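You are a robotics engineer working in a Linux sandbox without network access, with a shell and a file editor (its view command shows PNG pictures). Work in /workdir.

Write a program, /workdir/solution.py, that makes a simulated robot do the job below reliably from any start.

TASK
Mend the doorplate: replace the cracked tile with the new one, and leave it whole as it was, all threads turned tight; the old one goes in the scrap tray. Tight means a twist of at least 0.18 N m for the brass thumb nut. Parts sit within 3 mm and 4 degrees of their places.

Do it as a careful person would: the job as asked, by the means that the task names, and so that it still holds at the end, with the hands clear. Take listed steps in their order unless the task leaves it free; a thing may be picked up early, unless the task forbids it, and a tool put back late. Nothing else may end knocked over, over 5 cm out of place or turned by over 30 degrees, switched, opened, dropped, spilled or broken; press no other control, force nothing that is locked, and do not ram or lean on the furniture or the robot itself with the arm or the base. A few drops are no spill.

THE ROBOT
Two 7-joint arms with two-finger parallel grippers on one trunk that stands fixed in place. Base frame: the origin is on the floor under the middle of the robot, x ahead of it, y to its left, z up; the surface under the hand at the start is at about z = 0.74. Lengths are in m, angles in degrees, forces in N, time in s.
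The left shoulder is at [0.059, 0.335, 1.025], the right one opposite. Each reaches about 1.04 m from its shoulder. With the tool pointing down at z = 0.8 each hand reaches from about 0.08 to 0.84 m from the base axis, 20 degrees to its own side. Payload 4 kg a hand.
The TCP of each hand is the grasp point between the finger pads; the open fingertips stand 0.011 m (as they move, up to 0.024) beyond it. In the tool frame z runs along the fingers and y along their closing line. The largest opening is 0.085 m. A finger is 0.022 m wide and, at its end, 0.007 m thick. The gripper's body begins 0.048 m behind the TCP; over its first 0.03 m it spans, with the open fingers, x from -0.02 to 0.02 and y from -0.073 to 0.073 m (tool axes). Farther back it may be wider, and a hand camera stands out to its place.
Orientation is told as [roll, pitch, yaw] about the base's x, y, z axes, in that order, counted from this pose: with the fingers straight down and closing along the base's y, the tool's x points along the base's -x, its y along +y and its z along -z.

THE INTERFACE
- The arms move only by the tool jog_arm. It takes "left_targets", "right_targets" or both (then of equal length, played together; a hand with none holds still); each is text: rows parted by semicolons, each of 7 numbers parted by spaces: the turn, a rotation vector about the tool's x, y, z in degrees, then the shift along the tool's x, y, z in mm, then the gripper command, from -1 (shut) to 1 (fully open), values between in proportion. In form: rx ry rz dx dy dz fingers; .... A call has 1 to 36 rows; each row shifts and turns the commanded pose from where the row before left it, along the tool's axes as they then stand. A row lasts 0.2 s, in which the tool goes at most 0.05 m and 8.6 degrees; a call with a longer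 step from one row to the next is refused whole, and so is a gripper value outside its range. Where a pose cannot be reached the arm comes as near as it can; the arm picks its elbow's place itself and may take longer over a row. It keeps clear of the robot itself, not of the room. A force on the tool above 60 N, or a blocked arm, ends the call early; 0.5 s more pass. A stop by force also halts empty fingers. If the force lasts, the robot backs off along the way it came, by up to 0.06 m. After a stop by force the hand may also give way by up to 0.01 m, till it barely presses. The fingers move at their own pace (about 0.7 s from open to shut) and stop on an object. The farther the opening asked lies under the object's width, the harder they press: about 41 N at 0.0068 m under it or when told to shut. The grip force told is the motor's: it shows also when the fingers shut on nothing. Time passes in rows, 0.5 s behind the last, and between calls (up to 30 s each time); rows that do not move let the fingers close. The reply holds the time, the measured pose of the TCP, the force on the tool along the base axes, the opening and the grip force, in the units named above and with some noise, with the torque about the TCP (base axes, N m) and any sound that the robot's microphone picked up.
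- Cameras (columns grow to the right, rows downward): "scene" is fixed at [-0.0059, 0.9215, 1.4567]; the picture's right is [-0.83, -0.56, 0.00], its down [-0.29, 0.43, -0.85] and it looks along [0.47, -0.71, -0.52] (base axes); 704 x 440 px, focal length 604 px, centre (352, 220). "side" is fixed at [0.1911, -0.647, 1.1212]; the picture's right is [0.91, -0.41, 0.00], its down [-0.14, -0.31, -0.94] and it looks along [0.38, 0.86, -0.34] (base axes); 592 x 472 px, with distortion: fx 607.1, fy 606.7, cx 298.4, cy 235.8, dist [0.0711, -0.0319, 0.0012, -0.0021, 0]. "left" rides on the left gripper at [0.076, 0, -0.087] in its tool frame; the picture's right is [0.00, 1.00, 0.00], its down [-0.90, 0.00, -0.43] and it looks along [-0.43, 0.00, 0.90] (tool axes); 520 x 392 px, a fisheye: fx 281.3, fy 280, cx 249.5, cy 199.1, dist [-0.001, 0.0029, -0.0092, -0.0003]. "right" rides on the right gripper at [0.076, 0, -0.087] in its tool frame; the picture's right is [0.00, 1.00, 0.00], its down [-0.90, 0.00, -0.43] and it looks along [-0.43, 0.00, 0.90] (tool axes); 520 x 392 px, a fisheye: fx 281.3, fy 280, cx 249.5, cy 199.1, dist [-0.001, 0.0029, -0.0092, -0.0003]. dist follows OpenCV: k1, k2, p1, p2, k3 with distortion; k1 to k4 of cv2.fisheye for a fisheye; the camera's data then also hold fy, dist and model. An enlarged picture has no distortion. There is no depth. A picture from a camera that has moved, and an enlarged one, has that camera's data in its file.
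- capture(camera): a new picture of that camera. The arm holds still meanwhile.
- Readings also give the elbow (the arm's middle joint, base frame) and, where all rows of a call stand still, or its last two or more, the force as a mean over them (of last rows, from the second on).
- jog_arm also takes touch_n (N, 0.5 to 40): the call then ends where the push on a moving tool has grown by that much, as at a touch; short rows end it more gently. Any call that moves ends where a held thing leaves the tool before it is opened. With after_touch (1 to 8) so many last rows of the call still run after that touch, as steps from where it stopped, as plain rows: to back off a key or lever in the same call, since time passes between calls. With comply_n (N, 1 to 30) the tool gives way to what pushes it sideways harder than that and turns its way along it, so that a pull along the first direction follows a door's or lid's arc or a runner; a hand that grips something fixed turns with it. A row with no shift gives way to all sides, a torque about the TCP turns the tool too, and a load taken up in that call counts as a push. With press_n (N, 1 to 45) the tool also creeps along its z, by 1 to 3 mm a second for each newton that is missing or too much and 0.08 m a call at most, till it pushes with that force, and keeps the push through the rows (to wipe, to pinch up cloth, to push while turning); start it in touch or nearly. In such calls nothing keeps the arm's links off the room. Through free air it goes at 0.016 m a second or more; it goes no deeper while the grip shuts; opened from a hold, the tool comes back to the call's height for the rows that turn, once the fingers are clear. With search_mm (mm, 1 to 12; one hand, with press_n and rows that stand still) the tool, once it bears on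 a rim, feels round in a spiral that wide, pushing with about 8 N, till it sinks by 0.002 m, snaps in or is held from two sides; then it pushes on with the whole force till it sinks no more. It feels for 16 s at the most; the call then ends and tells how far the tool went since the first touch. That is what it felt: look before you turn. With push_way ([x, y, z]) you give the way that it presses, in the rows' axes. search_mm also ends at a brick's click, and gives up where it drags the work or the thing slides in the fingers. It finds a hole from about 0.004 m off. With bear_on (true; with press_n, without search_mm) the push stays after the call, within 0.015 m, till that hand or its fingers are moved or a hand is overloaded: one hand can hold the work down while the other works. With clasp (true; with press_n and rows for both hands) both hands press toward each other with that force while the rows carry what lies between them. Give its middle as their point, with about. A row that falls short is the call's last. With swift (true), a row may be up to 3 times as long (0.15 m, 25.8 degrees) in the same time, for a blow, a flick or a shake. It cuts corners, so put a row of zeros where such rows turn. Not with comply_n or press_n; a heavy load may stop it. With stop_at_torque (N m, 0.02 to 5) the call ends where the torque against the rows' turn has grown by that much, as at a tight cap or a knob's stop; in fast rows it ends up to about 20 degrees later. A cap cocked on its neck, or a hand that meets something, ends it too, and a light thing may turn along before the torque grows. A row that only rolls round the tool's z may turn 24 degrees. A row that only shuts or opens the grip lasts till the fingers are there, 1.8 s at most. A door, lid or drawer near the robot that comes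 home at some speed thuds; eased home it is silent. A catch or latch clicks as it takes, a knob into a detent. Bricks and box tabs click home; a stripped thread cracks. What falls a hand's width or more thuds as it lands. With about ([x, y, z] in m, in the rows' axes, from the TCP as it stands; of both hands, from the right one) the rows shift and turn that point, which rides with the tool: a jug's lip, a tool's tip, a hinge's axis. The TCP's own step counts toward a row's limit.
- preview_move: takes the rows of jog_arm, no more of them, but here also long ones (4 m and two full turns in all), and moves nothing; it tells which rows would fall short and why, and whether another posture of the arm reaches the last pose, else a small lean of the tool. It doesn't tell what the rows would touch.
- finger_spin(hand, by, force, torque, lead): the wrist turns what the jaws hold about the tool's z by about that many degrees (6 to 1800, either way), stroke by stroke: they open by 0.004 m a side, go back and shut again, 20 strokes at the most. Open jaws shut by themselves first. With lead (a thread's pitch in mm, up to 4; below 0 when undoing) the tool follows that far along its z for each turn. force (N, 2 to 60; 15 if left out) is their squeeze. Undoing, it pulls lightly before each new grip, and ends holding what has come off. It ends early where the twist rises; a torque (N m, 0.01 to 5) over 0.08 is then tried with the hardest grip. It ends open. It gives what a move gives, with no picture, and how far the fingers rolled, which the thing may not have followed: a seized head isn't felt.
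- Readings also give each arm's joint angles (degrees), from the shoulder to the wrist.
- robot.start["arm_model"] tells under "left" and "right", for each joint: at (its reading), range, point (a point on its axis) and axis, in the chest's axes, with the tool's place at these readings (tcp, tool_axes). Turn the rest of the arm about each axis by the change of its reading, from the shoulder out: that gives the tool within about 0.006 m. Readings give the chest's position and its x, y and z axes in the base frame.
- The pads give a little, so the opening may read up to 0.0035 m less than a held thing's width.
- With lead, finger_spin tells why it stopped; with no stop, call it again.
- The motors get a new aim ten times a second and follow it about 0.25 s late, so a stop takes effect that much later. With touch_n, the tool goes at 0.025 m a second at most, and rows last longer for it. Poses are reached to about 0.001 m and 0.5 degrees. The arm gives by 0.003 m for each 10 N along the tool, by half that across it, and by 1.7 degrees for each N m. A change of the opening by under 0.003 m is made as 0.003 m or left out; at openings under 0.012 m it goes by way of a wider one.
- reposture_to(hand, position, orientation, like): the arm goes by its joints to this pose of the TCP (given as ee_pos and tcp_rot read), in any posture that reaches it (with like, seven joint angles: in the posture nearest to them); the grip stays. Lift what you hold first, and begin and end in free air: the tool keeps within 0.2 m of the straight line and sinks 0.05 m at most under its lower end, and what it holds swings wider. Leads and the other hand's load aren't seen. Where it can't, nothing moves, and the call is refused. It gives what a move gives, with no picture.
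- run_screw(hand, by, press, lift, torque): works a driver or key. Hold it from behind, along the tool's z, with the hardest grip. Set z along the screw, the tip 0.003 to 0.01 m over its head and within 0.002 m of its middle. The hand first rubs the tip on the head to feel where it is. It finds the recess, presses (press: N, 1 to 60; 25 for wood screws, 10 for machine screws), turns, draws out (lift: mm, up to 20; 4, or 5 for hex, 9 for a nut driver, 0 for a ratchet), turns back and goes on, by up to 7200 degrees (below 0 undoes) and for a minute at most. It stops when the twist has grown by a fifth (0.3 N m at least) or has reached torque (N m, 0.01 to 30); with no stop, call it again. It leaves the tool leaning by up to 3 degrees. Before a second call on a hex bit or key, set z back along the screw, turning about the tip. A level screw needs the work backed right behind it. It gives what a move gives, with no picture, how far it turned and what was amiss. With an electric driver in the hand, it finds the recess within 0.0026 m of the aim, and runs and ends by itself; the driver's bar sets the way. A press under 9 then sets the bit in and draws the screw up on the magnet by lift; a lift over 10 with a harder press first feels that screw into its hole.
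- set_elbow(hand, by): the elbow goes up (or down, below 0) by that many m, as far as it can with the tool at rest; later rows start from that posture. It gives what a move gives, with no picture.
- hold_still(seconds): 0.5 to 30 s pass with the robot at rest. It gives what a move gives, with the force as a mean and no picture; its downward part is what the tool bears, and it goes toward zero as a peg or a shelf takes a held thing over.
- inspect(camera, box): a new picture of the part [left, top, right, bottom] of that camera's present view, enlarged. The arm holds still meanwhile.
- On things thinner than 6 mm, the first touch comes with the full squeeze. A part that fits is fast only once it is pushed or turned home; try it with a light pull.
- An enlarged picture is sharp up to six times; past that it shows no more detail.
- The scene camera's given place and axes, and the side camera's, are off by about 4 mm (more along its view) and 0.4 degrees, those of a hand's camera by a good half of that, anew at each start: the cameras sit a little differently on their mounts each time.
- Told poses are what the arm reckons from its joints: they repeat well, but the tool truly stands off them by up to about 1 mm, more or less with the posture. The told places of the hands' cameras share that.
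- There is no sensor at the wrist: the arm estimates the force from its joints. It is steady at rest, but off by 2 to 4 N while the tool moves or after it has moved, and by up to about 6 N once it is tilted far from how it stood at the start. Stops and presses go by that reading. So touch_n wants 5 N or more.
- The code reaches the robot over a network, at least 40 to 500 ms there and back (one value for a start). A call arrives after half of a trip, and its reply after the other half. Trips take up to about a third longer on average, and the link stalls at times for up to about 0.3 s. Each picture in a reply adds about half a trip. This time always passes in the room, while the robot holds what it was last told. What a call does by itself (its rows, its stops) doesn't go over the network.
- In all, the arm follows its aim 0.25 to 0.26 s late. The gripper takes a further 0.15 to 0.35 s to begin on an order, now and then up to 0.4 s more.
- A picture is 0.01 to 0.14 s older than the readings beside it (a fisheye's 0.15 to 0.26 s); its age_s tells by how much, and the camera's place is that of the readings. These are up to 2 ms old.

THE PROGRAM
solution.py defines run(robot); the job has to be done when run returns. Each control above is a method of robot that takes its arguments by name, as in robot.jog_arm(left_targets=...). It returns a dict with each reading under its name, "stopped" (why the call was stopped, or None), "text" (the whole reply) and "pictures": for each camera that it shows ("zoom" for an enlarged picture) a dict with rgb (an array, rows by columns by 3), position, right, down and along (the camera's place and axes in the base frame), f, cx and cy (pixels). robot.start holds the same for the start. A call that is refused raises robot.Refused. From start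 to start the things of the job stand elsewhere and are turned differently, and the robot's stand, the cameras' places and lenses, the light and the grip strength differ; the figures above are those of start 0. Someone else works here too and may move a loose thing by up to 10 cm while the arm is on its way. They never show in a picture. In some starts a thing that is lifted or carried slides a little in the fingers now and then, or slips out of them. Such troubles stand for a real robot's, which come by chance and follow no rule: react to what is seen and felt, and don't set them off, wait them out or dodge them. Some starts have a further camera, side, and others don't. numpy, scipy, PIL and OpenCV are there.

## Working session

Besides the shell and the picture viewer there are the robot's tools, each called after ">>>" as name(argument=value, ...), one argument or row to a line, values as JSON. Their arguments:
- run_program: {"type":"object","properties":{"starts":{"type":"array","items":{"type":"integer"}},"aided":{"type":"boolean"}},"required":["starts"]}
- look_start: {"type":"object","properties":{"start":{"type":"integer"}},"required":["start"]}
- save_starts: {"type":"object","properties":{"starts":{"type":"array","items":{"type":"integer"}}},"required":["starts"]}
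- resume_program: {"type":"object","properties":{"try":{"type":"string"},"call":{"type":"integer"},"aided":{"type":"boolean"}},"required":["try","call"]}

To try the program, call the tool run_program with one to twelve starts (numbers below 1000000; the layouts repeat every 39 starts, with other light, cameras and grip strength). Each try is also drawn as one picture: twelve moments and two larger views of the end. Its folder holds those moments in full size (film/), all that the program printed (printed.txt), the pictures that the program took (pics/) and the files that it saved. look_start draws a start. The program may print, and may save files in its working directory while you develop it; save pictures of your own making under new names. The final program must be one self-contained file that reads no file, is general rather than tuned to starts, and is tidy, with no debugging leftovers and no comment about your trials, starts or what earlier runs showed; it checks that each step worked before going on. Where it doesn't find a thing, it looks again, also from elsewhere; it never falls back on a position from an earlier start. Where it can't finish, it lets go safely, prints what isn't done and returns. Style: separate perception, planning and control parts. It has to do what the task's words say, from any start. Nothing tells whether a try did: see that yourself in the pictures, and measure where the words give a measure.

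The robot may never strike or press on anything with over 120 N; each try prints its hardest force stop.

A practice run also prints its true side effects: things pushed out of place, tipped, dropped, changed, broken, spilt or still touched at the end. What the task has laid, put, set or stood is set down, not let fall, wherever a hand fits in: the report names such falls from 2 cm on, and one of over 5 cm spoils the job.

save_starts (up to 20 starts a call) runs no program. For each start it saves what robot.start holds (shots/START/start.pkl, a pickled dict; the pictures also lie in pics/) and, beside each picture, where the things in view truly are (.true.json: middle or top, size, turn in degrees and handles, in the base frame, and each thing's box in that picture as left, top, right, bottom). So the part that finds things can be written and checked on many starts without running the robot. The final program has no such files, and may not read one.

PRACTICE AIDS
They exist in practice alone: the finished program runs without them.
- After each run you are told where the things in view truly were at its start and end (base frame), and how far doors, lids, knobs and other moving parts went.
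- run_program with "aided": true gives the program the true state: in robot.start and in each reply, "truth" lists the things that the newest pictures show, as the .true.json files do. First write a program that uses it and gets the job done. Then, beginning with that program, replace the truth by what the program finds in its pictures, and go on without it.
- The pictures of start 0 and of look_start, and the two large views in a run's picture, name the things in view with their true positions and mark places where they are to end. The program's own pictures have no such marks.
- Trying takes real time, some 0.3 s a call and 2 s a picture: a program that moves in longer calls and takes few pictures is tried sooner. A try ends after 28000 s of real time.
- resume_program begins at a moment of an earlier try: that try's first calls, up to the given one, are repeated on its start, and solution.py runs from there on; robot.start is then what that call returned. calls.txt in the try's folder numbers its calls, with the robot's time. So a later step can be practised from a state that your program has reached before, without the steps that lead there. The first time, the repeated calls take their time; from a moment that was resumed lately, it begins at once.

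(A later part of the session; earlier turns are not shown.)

View /workdir/runs/015_start0/film.png

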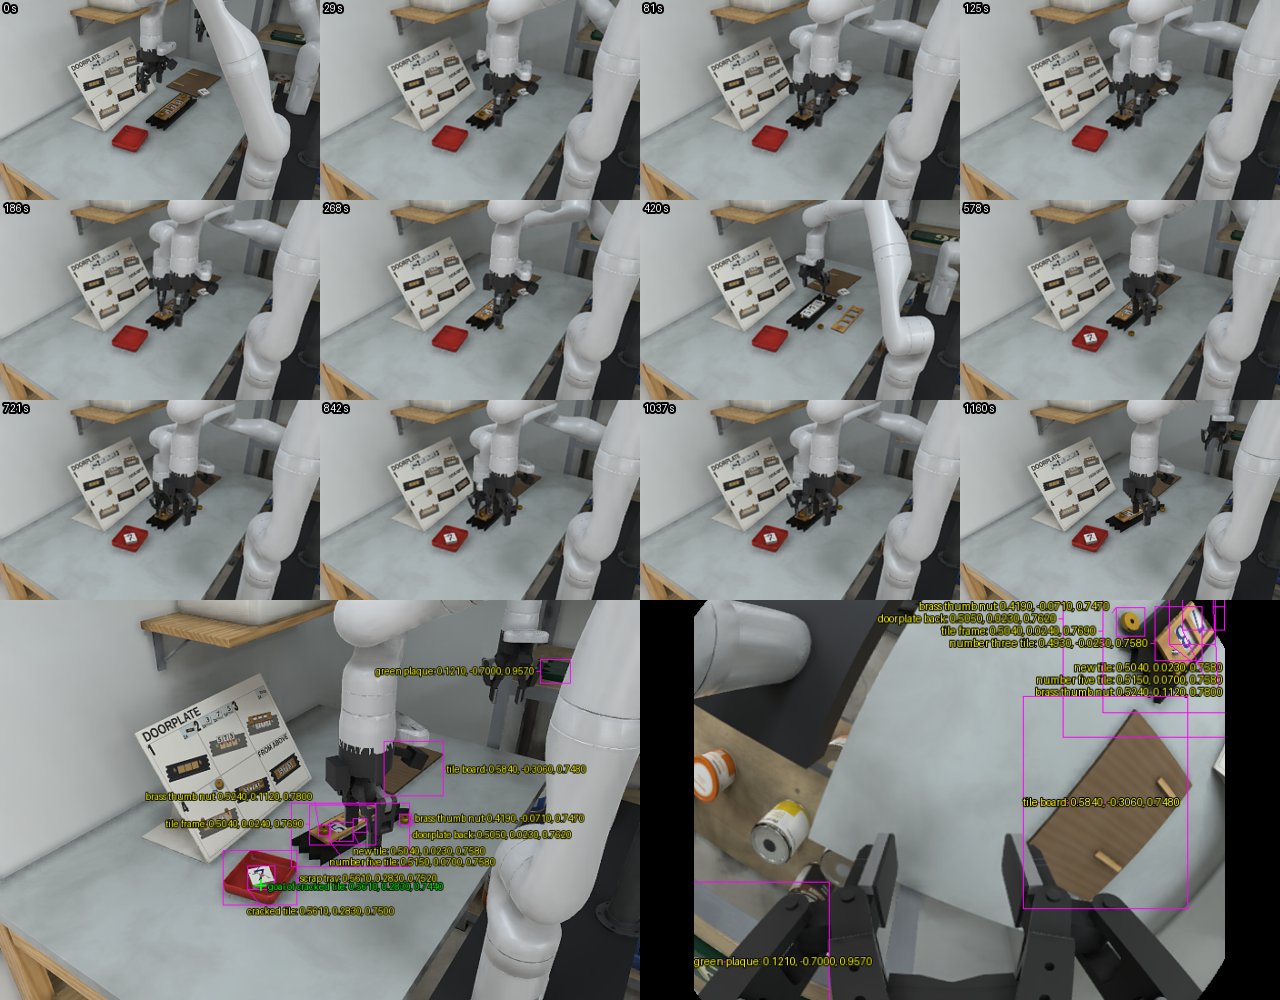

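```bash
cd /workdir; sed -n 173,268p runs/015_start0/log.txt | grep -v "r0.01\|stopped: stopped in row" | cut -c1-170
```

```text
 504.7 c225   settle err[-0.2  0.3  0.2] yaw 0.34
 506.8 c226   feel right short 3.1 xy[-0.2 -0.1] F[ 0.7 -2.2  3.3] w50.1 touch
 511.9 c231       fit doorplate 0.99/0.62 [527.2  14.5 740. ] y-90.1 t[ 0. -0.] d[-0.1  0.3  0.3]
 513.7 c233       fit new tile 0.89/1.00 [526.7  14.9 751.9] y-89.8 t[0.6 0. ] d[-0.5  0.3  0.2]
 513.7 c233       fit new tile 0.89/1.00 [526.7  14.9 751.9] y-89.8 t[0.6 0. ] d[ 0.9 -1.1  0.2]
 513.7 c233       fit new tile 0.11/0.24 [482.7 -28.3 751.7] y75.2 t[ 0.1 -0. ] d[-1.6 -0.   0. ]
 513.7 c233 == fitting the frame [527.2  14.5 739.7] y-90.1 t[0. 0.]
 522.0 c237       fit tile frame 0.67/1.00 [367.1 -26.3 739.3] y-91.0 t[0.  0.1] d[-0.  -0.2  0.1]
 522.0 c237       fit tile frame 0.67/1.00 [367.1 -26.3 739.3] y-91.0 t[0.  0.1] d[-0.  -0.2  0.1]
 522.0 c237       fit tile frame 0.00/0.14 [ 244.6 -148.6  739.3] y-103.0 t[0.1 0.1] d[0. 0. 0.]
 527.9 c239   feel right short -0.9 xy[-0.4  0.4] F[ 0.8 -2.6  3.8] w74.0 
 530.1 c240   shut tile frame w58.0 f40 [367.  -26.1 760.2] y-91.2 t[ 0.1 -0.1]
 536.1 c244       fit tile frame 0.79/0.65 [527.1  14.1 793.9] y-90.0 t[-0.2 -0.2] d[ 0.5 -0.   0.1]
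 536.1 c244       fit tile frame 0.79/0.65 [527.1  14.1 793.9] y-90.0 t[-0.2 -0.2] d[ 0.5 -0.   0.1]
 536.1 c244       fit tile frame 0.00/0.00 [ 404.1 -108.3  793.8] y-12.7 t[-0.1 -0.1] d[0. 0. 0.]
 536.1 c244   hold [  0.    0.5 -20.9] y0.2 t[ 0.1 -0.1]
 536.1 c244       fit doorplate 1.00/0.29 [528.1  14.5 739.8] y-90.1 t[ 0. -0.] d[ 0.9 -0.   0.1]
 544.7 c252   settle err[-0.2  0.9 -0.2] yaw 0.08
 548.1 c253   feel right short 2.5 xy[-0.3  0.7] F[ 0.9 -0.5  4.1] w58.0 touch
 553.5 c258       fit doorplate 0.82/0.78 [528.2  15.6 739.7] y-90.1 t[ 0.1 -0.9] d[0.1 1.1 0. ]
 553.5 c258       fit doorplate 0.82/0.78 [528.2  15.6 739.7] y-90.1 t[ 0.1 -0.9] d[0.1 1.1 0. ]
 553.5 c258       fit doorplate 0.00/0.01 [ 363.1 -150.5  739.7] y-36.8 t[-0.  0.] d[0. 0. 0.]
 555.4 c260       fit tile frame 0.70/0.97 [527.6  15.5 764.9] y-90.1 t[ 0.  -0.1] d[-0.5 -0.1  0.1]
 555.4 c260       fit tile frame 0.70/0.97 [527.6  15.5 764.9] y-90.1 t[ 0.  -0.1] d[-0.5 -0.1  0.1]
 555.4 c260       fit tile frame 0.00/0.07 [ 405.7 -106.9  764.7] y-66.2 t[-0.  0.] d[0. 0. 0.]
 555.4 c260 == doing up the left nut [528.2  15.6 739.7] y-90.1 t[0. 0.]
 559.9 c263       fit thumb nut 0.75/1.00 [436.7 101.  741.9] y18.9 t[ 0.7 -0.7] d[ 1.7 -0.5 -0.7]
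 559.9 c263       fit thumb nut 0.75/1.00 [436.7 101.  741.9] y18.9 t[ 0.8 -0.7] d[ 0.8 -0.5 -0.6]
 559.9 c263       fit thumb nut 0.14/1.00 [445.4 111.7 736.9] y23.8 t[ 8.8 -4.9] d[-0.5  0.2 -5.6]
 565.9 c265   feel right short 0.1 xy[-0.3 -0.1] F[ 0.9 -0.6  3.4] w40.8 
 574.1 c272       fit thumb nut 0.00/1.00 [436.7 101.  741.9] y18.9 t[-0.  0.] d[0. 0. 0.]
 574.1 c272       fit thumb nut 0.00/1.00 [444.   88.  741.7] y18.9 t[-0.   0.1] d[ 0.3  0.  -0.1]
 574.1 c272       fit thumb nut 0.00/1.00 [437.7  99.  741.9] y18.9 t[-0.  0.] d[0. 0. 0.]
 574.1 c272     MEASURE FAILED thumb nut
 579.1 c275       match thumb nut r0.20 0.60[443.7 160. ] 0.46[552.7 118. ] 0.41[511.7 120. ]
 579.1 c275       match thumb nut r0.20 0.60[444.7 153. ] 0.43[547.7 112. ] 0.42[510.7 112. ]
 579.1 c275       match thumb nut r0.20 0.51[446.7 144. ] 0.45[536.7  92. ] 0.43[506.7 105. ]
 581.0 c277       fit thumb nut 1.00/1.00 [443.2 162.9 740.4] y0.0 t[-0.  0.] d[-0.5  3.  -2.3]
 586.1 c280       fit thumb nut 0.81/1.00 [443.7 162.5 740.9] y18.9 t[ 0.2 -0.1] d[ 0.6 -0.5  0.5]
 586.1 c280       fit thumb nut 0.83/1.00 [443.8 162.5 741. ] y18.9 t[ 0.2 -0.2] d[0.6 0.5 0.6]
 586.1 c280       fit thumb nut 0.09/1.00 [451.8 175.4 742.3] y18.9 t[0.2 1.2] d[-0.3  1.5  1.8]
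 591.9 c282   feel right short 0.3 xy[ 0.4 -0.1] F[ 2.6 -1.5  3.4] w40.8 
 593.3 c283   shut thumb nut w25.6 f33 [444.  162.4 771.7] y-161.1 t[0.1 0. ]
 600.1 c287       fit thumb nut 0.98/0.83 [528.8  86.7 793.3] y89.7 t[ 1.2 -0.2] d[ 0.4  0.4 -0.9]
 600.1 c287   hold [ -0.4   0.4 -31. ] y180.0 t[0.2 1.1]
 600.1 c287       fit doorplate 0.86/0.40 [527.8  14.4 739.8] y-90.1 t[ 0. -0.] d[-0.3 -1.2  0.1]
 600.1 c287       fit stud 0.87/1.00 [528.  105.3 783.8] y-90.1 t[-0. -0.] d[ 0.  -0.1  0. ]
 608.6 c295   settle err[ 0.1 -0.4 -0. ] yaw -0.09
 610.8 c296   feel right short 3.7 xy[-0.  -0.1] F[ 0.7 -0.4  3.1] w25.6 touch
 617.2 c298   turn -210 stop False yaw -300 w25.6 z809.5 F[ 0.4 -2.9  5.2] T-0.11 j7 -139
 634.0 c301   turn -330 stop False yaw -300 w25.6 z806.4 F[-1.  -2.1  5.4] T-0.13 j7 -137
 648.5 c304   turn -330 stop False yaw -300 w24.1 z805.8 F[ 0.9 -2.2  5.7] T-0.22 j7 -138
 667.2 c307   turn -330 stop False yaw -300 w24.1 z804.6 F[ 0.2 -1.6  5.8] T-0.25 j7 -139
 681.8 c310   turn -330 stop False yaw -300 w24.1 z803.5 F[ 0.2 -2.5  4.4] T-0.13 j7 -136
 699.9 c313   turn -330 stop False yaw -300 w24.1 z802.3 F[-0.4 -0.3  3.7] T-0.11 j7 -135
 710.5 c316   turn -330 stop True yaw 16 w25.6 z803.8 F[ 1.3 -1.4  2.5] T-0.21 j7 124
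 711.8 c317   torque -0.190 F[ 1.6 -1.3  1.9] z803.8
 715.0 c319   torque -0.210 F[ 1.5 -1.   1.8] z803.9
 720.8 c322   turn -316 stop True yaw -26 w25.6 z804.1 F[-0.8 -0.7  2.4] T-0.15 j7 84
 722.1 c323   torque -0.140 F[-0.8 -0.4  2.2] z804.1
 724.6 c325   torque -0.130 F[-0.8 -0.3  2.2] z804.1
 741.8 c329   turn -275 stop False yaw -300 w24.1 z801.7 F[ 0.7 -1.3  6.6] T-0.13 j7 -168
 754.3 c332   turn -330 stop True yaw -25 w24.1 z801.6 F[ 0.4 -0.3  2.6] T-0.29 j7 85
 755.5 c333   torque -0.220 F[0.4 0.  2.7] z801.6
 758.3 c335   torque -0.210 F[0.6 0.1 2.6] z801.6
 762.9 c338   turn -276 stop True yaw -27 w24.1 z802.7 F[ 0.2 -1.3  3.3] T-0.24 j7 83
 764.2 c339   torque -0.170 F[ 0.3 -0.8  2.2] z802.7
 766.9 c341   torque -0.190 F[ 0.4 -1.   2.1] z802.8
 771.5 c344   turn -274 stop True yaw -27 w24.1 z802.8 F[-0.2 -0.4  4.3] T-0.25 j7 83
 772.9 c345   torque -0.230 F[-0.2 -0.2  4.2] z802.8
 775.6 c347   torque -0.160 F[-0.2 -0.6  4.1] z802.8
 780.2 c350   turn -273 stop True yaw -30 w24.1 z802.8 F[-1.1  1.   2.8] T-0.14 j7 80
 781.4 c351   torque -0.190 F[-0.8  0.6  2.8] z802.8
 784.1 c353   torque -0.120 F[-0.7  0.3  2.8] z802.8
 788.3 c356   turn -270 stop True yaw -31 w24.1 z802.8 F[-0.3 -0.4  2. ] T-0.35 j7 80
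 789.6 c357   torque -0.330 F[ 0.  -0.5  2. ] z802.8
 792.3 c359   torque -0.270 F[-0.2 -0.8  2.1] z802.8
 796.8 c362   turn -269 stop True yaw -31 w24.1 z802.8 F[ 0.4 -0.8  2.7] T-0.14 j7 80
 798.1 c363   torque -0.050 F[ 0.3 -0.3  2.3] z802.8
 800.9 c365   torque -0.140 F[ 0.7 -0.9  2.4] z802.8
```

```bash
cd /workdir && sed -n 36,56p runs/015_start0/calls.txt | cut -c1-200; nproc; ls runs/015_start0 | head -40
```

```text
36 58.1 s inspect
37 59.5 s jog_arm
38 62.9 s jog_arm
39 65.3 s jog_arm
40 67.6 s jog_arm
41 69.8 s jog_arm
42 71.2 s hold_still
43 71.5 s capture
44 73.2 s jog_arm
45 75.3 s jog_arm
46 81.2 s jog_arm
47 87.8 s jog_arm
48 90.3 s jog_arm
49 96.2 s jog_arm
50 102.8 s jog_arm
51 105.2 s jog_arm
52 111.0 s jog_arm
53 117.4 s jog_arm
54 119.5 s jog_arm
55 125.4 s jog_arm
56 131.8 s jog_arm
2
calls.txt
film
film.png
log.txt
pics
printed.txt
solution.py
state_000.pkl
state_018.pkl
state_033.pkl
state_081.pkl
state_135.pkl
state_155.pkl
state_201.pkl
state_233.pkl
state_260.pkl
table.png
```

```bash
cd /workdir && ls runs; for r in runs/00[5-9]* runs/01[0-3]*; do echo "=== $r $(wc -l < $r/printed.txt)"; grep -n -i "spin" $r/solution.py | head -3; done
```

```text
003_start0
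004_start0
005_start0
006_start0
007_start0
008_start0
009_start0
010_start0
011_start0
012_start0
013_start0
014_start0
014_start13
014_start2
014_start21
014_start3
014_start9
015_start0
=== runs/005_start0 30
44:        r=s.call('finger_spin',h,hand=h,by=-720,lead=-1.0,force=15)
=== runs/006_start0 71
=== runs/007_start0 47
=== runs/008_start0 42
=== runs/009_start0 42
=== runs/010_start0 69
=== runs/011_start0 50
=== runs/012_start0 51
=== runs/013_start0 60
```

```bash
cd /workdir && cut -c1-260 runs/005_start0/printed.txt | tail -22; for r in 008 009 010; do echo "=== $r"; cut -c1-170 runs/${r}_start0/printed.txt | tail -32; done
```

```text
time_s: 243.7
left_ee_pos: [0.4501, 0.3498, 1.0001]
left_tcp_rot: [0.0, 0.0, 0.0]
left_ft_force: [-0.5, -1.2, -0.2]
left_ft_torque: [0.09, -0.17, 0.16]
left_grip_width: 0.0852
left_gripper_force: 0.1
left_joint angles: [-32.4, 18.0, -38.5, 98.2, 12.0, 67.9, 170.7]
left_elbow: [0.1631, 0.403, 1.4261]
right_ee_pos: [0.5268, -0.0812, 0.8091]
right_tcp_rot: [-0.2, -0.8, 49.1]
right_ft_force: [1.8, -0.6, 0.6]
right_ft_torque: [-0.06, 0.18, -0.26]
right_grip_width: 0.0252
right_gripper_force: 40.2
right_joint angles: [-0.1, 56.3, -52.9, 87.0, 49.2, 61.1, 164.4]
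right_elbow: [0.4069, -0.3379, 1.2629]
chest position: [0.0001, 0.0001, 1.0248]
chest axes: [[1.0, 0.0, 0.0], [0.0, 1.0, 0.0], [0.0, 0.0, 1.0]]
fingers rolled: -540.0
strokes: 4
stopped: it has come off its thread and is still held
=== 008
jog_arm{'touch_n': 8} t 319.4 [0.531, 0.009, 0.8195] [0.1, -0.3, -90.3] F [1.9, -2.1, 0.1] T [0.24, 0.32, -0.21] w 0.058 40.1 stop None []
   truth doorplate back [0.531, 0.01, 0.762] -90.0 0 [0.74, 0.784]
   truth new tile [0.483, -0.213, 0.752] -20.0 13 [0.74, 0.765]
   truth number five tile [0.531, 0.059, 0.758] -90.0 0 [0.752, 0.765]
   truth number three tile [0.532, -0.039, 0.758] -90.0 0 [0.752, 0.765]
   truth tile frame [0.531, 0.009, 0.806] -90.0 0 [0.802, 0.81]
   truth cracked tile [0.531, 0.01, 0.758] -90.0 0 [0.752, 0.765]
   truth tile board [0.584, -0.306, 0.748] -93.0 0 [0.74, 0.756]
jog_arm{} t 322.1 [0.4098, 0.0296, 0.8204] [-0.1, -0.2, -89.9] F [2.4, -1.6, 0.7] T [0.21, 0.25, -0.18] w 0.058 39.9 stop None []
jog_arm{} t 323.2 [0.4095, 0.0304, 0.7697] [-0.1, -0.2, -89.9] F [0.4, -1.3, 1.1] T [0.15, -0.04, -0.08] w 0.058 39.7 stop None []
jog_arm{'touch_n': 5} t 325.1 [0.4108, 0.0305, 0.7597] [0.0, -0.2, -89.9] F [-0.6, -1.6, 4.0] T [0.1, -0.08, -0.04] w 0.058 40.3 stop stopped in row 5 (right hand): the f
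jog_arm{} t 326.7 [0.4108, 0.0305, 0.7597] [0.0, -0.1, -89.9] F [-0.3, -1.3, 4.0] T [0.08, -0.06, -0.03] w 0.0747 0.1 stop None []
jog_arm{} t 328.4 [0.4098, 0.029, 0.8803] [0.1, -0.1, -89.9] F [1.8, -1.5, 2.5] T [0.16, 0.14, -0.12] w 0.0747 0.0 stop None []
jog_arm{} t 331.6 [0.5504, 0.0104, 0.8791] [0.2, 0.3, 0.2] F [0.3, -2.2, 2.7] T [0.09, 0.01, -0.11] w 0.0747 0.1 stop None []
   truth doorplate back [0.531, 0.01, 0.762] -90.0 0 [0.74, 0.784]
   truth new tile [0.483, -0.213, 0.752] -20.0 13 [0.74, 0.765]
   truth number five tile [0.531, 0.059, 0.758] -90.0 0 [0.752, 0.765]
   truth number three tile [0.532, -0.039, 0.758] -90.0 0 [0.752, 0.765]
   truth tile frame [0.411, 0.03, 0.744] -90.0 0 [0.74, 0.748]
   truth cracked tile [0.531, 0.01, 0.758] -90.0 0 [0.752, 0.765]
   truth tile board [0.584, -0.306, 0.748] -93.0 0 [0.74, 0.756]
jog_arm{} t 335.8 [0.5308, 0.01, 0.8396] [-0.1, -0.1, -90.2] F [1.4, -1.6, 2.6] T [0.14, 0.17, -0.22] w 0.066 0.0 stop None []
jog_arm{} t 337.0 [0.5317, 0.0107, 0.7763] [-0.1, -0.1, -90.0] F [0.7, -1.4, 2.4] T [0.11, 0.05, -0.07] w 0.066 0.0 stop None []
jog_arm{} t 338.6 [0.5318, 0.0106, 0.7773] [0.0, -0.1, -90.0] F [0.9, -1.4, 4.5] T [0.03, 0.09, -0.13] w 0.0501 36.1 stop None []
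jog_arm{'touch_n': 8} t 342.1 [0.5301, 0.0097, 0.8188] [0.0, 0.0, -90.0] F [1.4, -0.9, 1.1] T [0.07, 0.01, -0.21] w 0.0501 35.3 stop None []
   truth new tile [0.483, -0.213, 0.752] -20.0 13 [0.74, 0.765]
   truth number five tile [0.531, 0.059, 0.758] -90.0 0 [0.752, 0.765]
   truth number three tile [0.532, -0.039, 0.758] -90.0 0 [0.752, 0.765]
   truth tile frame [0.411, 0.03, 0.744] -90.0 0 [0.74, 0.748]
   truth cracked tile [0.53, 0.009, 0.8] -90.0 0 [0.793, 0.806]
   truth tile board [0.584, -0.306, 0.748] -93.0 0 [0.74, 0.756]
jog_arm{} t 346.2 [0.5498, 0.0095, 0.8599] [0.1, -0.2, -0.1] F [1.4, -2.2, -0.5] T [0.22, 0.1, -0.23] w 0.0501 35.7 stop None []
=== 009
jog_arm{} t 375.7 [0.4113, 0.0295, 0.8003] [0.0, -0.3, -90.2] F [0.9, 0.2, 1.4] T [0.02, 0.12, -0.13] w 0.0747 0.0 []
jog_arm{} t 376.7 [0.4108, 0.0309, 0.7606] [-0.2, -0.3, -90.2] F [0.1, -2.1, 1.4] T [0.14, -0.13, -0.17] w 0.0747 0.1 []
jog_arm{} t 378.9 [0.4104, 0.0305, 0.7608] [-0.2, -0.3, -90.2] F [0.3, -1.7, 1.9] T [0.18, -0.05, -0.17] w 0.058 40.5 []
jog_arm{} t 380.1 [0.4106, 0.0294, 0.8199] [-0.2, -0.3, -90.2] F [0.8, -1.9, 0.6] T [0.14, -0.06, -0.21] w 0.058 39.9 []
jog_arm{} t 381.7 [0.5332, 0.0122, 0.82] [0.0, 0.0, -90.1] F [-0.7, -1.1, 1.0] T [-0.06, -0.17, -0.16] w 0.058 40.0 []
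jog_arm{} t 382.7 [0.5335, 0.0107, 0.8095] [0.1, 0.0, -90.2] F [0.8, -1.2, 1.7] T [0.08, 0.11, -0.09] w 0.058 40.0 []
jog_arm{'touch_n': 5} t 384.7 [0.5336, 0.0112, 0.8048] [0.1, -0.2, -90.1] F [1.6, -1.4, 3.5] T [0.05, 0.15, 0.03] w 0.058 39.3 ["stopped in row 6 (right hand): the force 
   truth doorplate back [0.526, 0.016, 0.762] -89.0 0 [0.74, 0.784]
   truth tile frame [0.534, 0.011, 0.788] -90.0 0 [0.784, 0.792]
jog_arm{'press_n': 8, 'search_mm': 4} t 402.6 [0.5339, 0.0124, 0.8041] [0.4, 0.1, -90.3] F [-0.6, -0.2, 8.7] T [-0.03, 0.13, -0.39] w 0.058 40.1 ['the right tool went sin
   truth doorplate back [0.526, 0.016, 0.762] -89.0 0 [0.74, 0.784]
   truth tile frame [0.534, 0.013, 0.788] -90.0 0 [0.784, 0.792]
jog_arm{'touch_n': 6} t 404.5 [0.5341, 0.012, 0.8041] [0.3, 0.2, -89.9] F [1.0, -1.1, 1.8] T [0.02, 0.13, -0.16] w 0.058 39.6 ["stopped in row 4 (right hand): the force o
jog_arm{} t 405.9 [0.5335, 0.0116, 0.8042] [-0.1, -0.1, -90.0] F [1.6, -1.0, 1.6] T [0.09, 0.2, -0.18] w 0.076 0.0 []
jog_arm{} t 407.5 [0.5314, 0.01, 0.8297] [-0.1, -0.1, -89.9] F [1.8, -0.6, 0.7] T [0.0, 0.2, -0.26] w 0.0449 0.0 []
   truth doorplate back [0.526, 0.016, 0.762] -89.0 0 [0.74, 0.784]
   truth tile frame [0.583, 0.011, 0.756] -89.0 26 [0.74, 0.773]
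   truth cracked tile [0.527, 0.016, 0.758] -90.0 0 [0.752, 0.765]
jog_arm{} t 411.4 [0.421, -0.1191, 0.8096] [0.0, 0.1, 0.2] F [1.9, -1.6, 2.4] T [0.18, 0.21, -0.14] w 0.0449 0.0 []
jog_arm{} t 412.7 [0.4204, -0.1188, 0.767] [0.2, -0.1, -0.3] F [1.5, -1.7, 1.7] T [0.16, 0.11, -0.09] w 0.0449 0.1 []
jog_arm{} t 414.8 [0.4208, -0.1187, 0.7675] [0.2, -0.2, -0.3] F [1.1, -2.5, 1.9] T [0.26, 0.05, -0.14] w 0.0241 24.1 []
jog_arm{} t 416.1 [0.4209, -0.1187, 0.8309] [0.2, -0.2, -0.4] F [0.8, -0.7, 1.8] T [0.09, 0.04, -0.16] w 0.0241 24.0 []
jog_arm{} t 418.4 [0.5323, -0.0782, 0.829] [-0.2, 0.1, 20.2] F [0.1, -0.9, 2.8] T [-0.01, -0.13, -0.12] w 0.0241 23.8 []
jog_arm{} t 420.1 [0.5338, -0.0806, 0.8178] [-0.2, 0.1, 20.2] F [0.2, -1.4, 1.2] T [0.12, -0.03, -0.07] w 0.0241 24.4 []
jog_arm{'touch_n': 5} t 422.1 [0.533, -0.0799, 0.8113] [-0.2, 0.1, 20.2] F [-0.2, -1.5, 3.3] T [0.18, -0.07, -0.07] w 0.0241 23.9 ["stopped in row 6 (right hand): the for
   truth doorplate back [0.526, 0.016, 0.762] -89.0 0 [0.74, 0.784]
   truth brass thumb nut [0.42, -0.18, 0.747] -112.0 0 [0.74, 0.755]
   truth brass thumb nut [0.533, -0.08, 0.791] -138.0 1 [0.784, 0.799]
jog_arm{'press_n': 6, 'search_mm': 4} t 435.3 [0.5356, -0.0895, 0.8019] [1.2, 0.2, 20.0] F [0.9, -1.6, 3.8] T [0.03, -0.01, -0.09] w 0.0241 23.5 ['the right tool went sin
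   truth doorplate back [0.526, 0.022, 0.762] -89.0 0 [0.74, 0.784]
   truth brass thumb nut [0.42, -0.18, 0.747] -112.0 0 [0.74, 0.755]
   truth brass thumb nut [0.536, -0.089, 0.782] -138.0 2 [0.774, 0.79]
=== 010
jog_arm{} t 390.5 [0.5303, 0.0098, 0.8098] [0.0, 0.1, -89.9] F [1.2, -0.1, 1.5] T [-0.03, 0.12, -0.18] w 0.058 39.6 []
jog_arm{'touch_n': 5} t 392.8 [0.5313, 0.0103, 0.7967] [-0.1, -0.2, -90.1] F [0.8, -0.9, 2.4] T [-0.01, 0.03, -0.05] w 0.058 40.1 []
PECK (0, 0) [0.5313, 0.0103, 0.7967] True
jog_arm{'touch_n': 6} t 395.5 [0.5314, 0.0101, 0.7861] [-0.2, 0.0, -90.1] F [0.0, -2.0, 2.4] T [0.26, 0.03, -0.02] w 0.058 40.0 ["stopped in row 9 (right hand): the force
jog_arm{} t 396.9 [0.5314, 0.0101, 0.7861] [-0.1, -0.1, -90.1] F [0.4, -1.8, 2.1] T [0.25, 0.06, -0.02] w 0.076 0.1 []
jog_arm{} t 398.1 [0.5312, 0.0097, 0.8299] [-0.1, 0.0, -90.1] F [0.8, -0.4, 1.6] T [0.07, 0.07, -0.22] w 0.0449 0.1 []
   truth doorplate back [0.531, 0.009, 0.762] -90.0 0 [0.74, 0.784]
   truth tile frame [0.532, 0.01, 0.769] -90.0 0 [0.765, 0.773]
   truth cracked tile [0.531, 0.01, 0.758] -90.0 0 [0.752, 0.765]
jog_arm{} t 401.7 [0.4207, -0.1188, 0.8101] [0.0, -0.4, 0.1] F [0.9, -1.1, 1.4] T [0.09, 0.24, -0.12] w 0.0449 0.0 []
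jog_arm{} t 403.0 [0.4205, -0.1192, 0.7668] [-0.4, 0.2, 0.0] F [0.8, -0.8, 2.6] T [0.11, 0.0, -0.16] w 0.0449 0.0 []
jog_arm{} t 405.2 [0.4206, -0.1193, 0.7675] [-0.4, 0.2, 0.0] F [1.1, -0.9, 2.4] T [0.12, 0.05, -0.19] w 0.0241 23.6 []
jog_arm{} t 406.5 [0.4215, -0.1187, 0.8305] [-0.4, 0.2, -0.1] F [0.4, -1.5, 1.3] T [0.19, -0.11, -0.25] w 0.0241 23.8 []
jog_arm{} t 407.9 [0.5314, -0.0821, 0.8293] [0.3, 0.3, 20.1] F [1.0, -1.7, 0.5] T [0.11, 0.01, -0.19] w 0.0241 24.0 []
jog_arm{} t 408.9 [0.5332, -0.0797, 0.8167] [-0.3, 0.0, 20.0] F [1.2, -3.0, 1.3] T [0.39, 0.1, -0.11] w 0.0241 23.5 []
jog_arm{'touch_n': 5} t 411.0 [0.5328, -0.0804, 0.8111] [-0.2, -0.1, 20.0] F [0.6, -2.4, 2.4] T [0.27, 0.11, -0.22] w 0.0241 23.5 ["stopped in row 6 (right hand): the for
PECK (1.5, 0) [0.5328, -0.0804, 0.8111] False
jog_arm{} t 412.0 [0.532, -0.0799, 0.8168] [0.3, 0.1, 20.0] F [0.9, -2.9, 1.2] T [0.27, -0.01, -0.25] w 0.0241 23.8 []
jog_arm{'touch_n': 5} t 414.1 [0.5322, -0.0795, 0.8113] [0.3, 0.1, 20.0] F [0.5, -2.6, 1.5] T [0.32, 0.03, -0.13] w 0.0241 23.9 ["stopped in row 6 (right hand): the force
PECK (0, 1.5) [0.5322, -0.0795, 0.8113] False
jog_arm{} t 415.1 [0.5308, -0.0831, 0.817] [-0.2, -0.1, 20.0] F [0.5, -3.0, -0.4] T [0.31, -0.05, -0.17] w 0.0241 23.8 []
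jog_arm{'touch_n': 5} t 417.0 [0.5315, -0.0821, 0.8104] [-0.2, 0.0, 20.0] F [-0.7, -3.0, 1.9] T [0.4, -0.09, -0.08] w 0.0241 23.9 ["stopped in row 5 (right hand): the for
PECK (0, -1.5) [0.5315, -0.0821, 0.8104] False
jog_arm{} t 418.0 [0.529, -0.0811, 0.8174] [-0.2, -0.1, 20.0] F [-0.4, -2.4, 2.1] T [0.29, -0.13, -0.21] w 0.0241 23.6 []
jog_arm{'touch_n': 5} t 420.0 [0.5298, -0.0809, 0.8115] [-0.2, -0.1, 20.0] F [-0.1, -1.4, 0.4] T [0.15, -0.17, -0.29] w 0.0241 23.8 ["stopped in row 6 (right hand): the f
PECK (-1.5, 0) [0.5298, -0.0809, 0.8115] False
jog_arm{} t 421.0 [0.5315, -0.0819, 0.8168] [0.3, 0.1, 20.0] F [-0.3, -1.2, 0.2] T [0.22, -0.09, -0.35] w 0.0241 24.2 []
jog_arm{'touch_n': 5} t 423.0 [0.5322, -0.0811, 0.811] [0.3, 0.1, 20.0] F [0.2, -2.5, 1.8] T [0.34, 0.01, -0.03] w 0.0241 23.8 ["stopped in row 6 (right hand): the force 
PECK (0, 0) [0.5322, -0.0811, 0.811] False
   truth doorplate back [0.53, 0.009, 0.762] -90.0 0 [0.74, 0.784]
   truth brass thumb nut [0.42, -0.18, 0.747] -112.0 0 [0.74, 0.755]
   truth brass thumb nut [0.532, -0.081, 0.792] -138.0 0 [0.784, 0.799]
```

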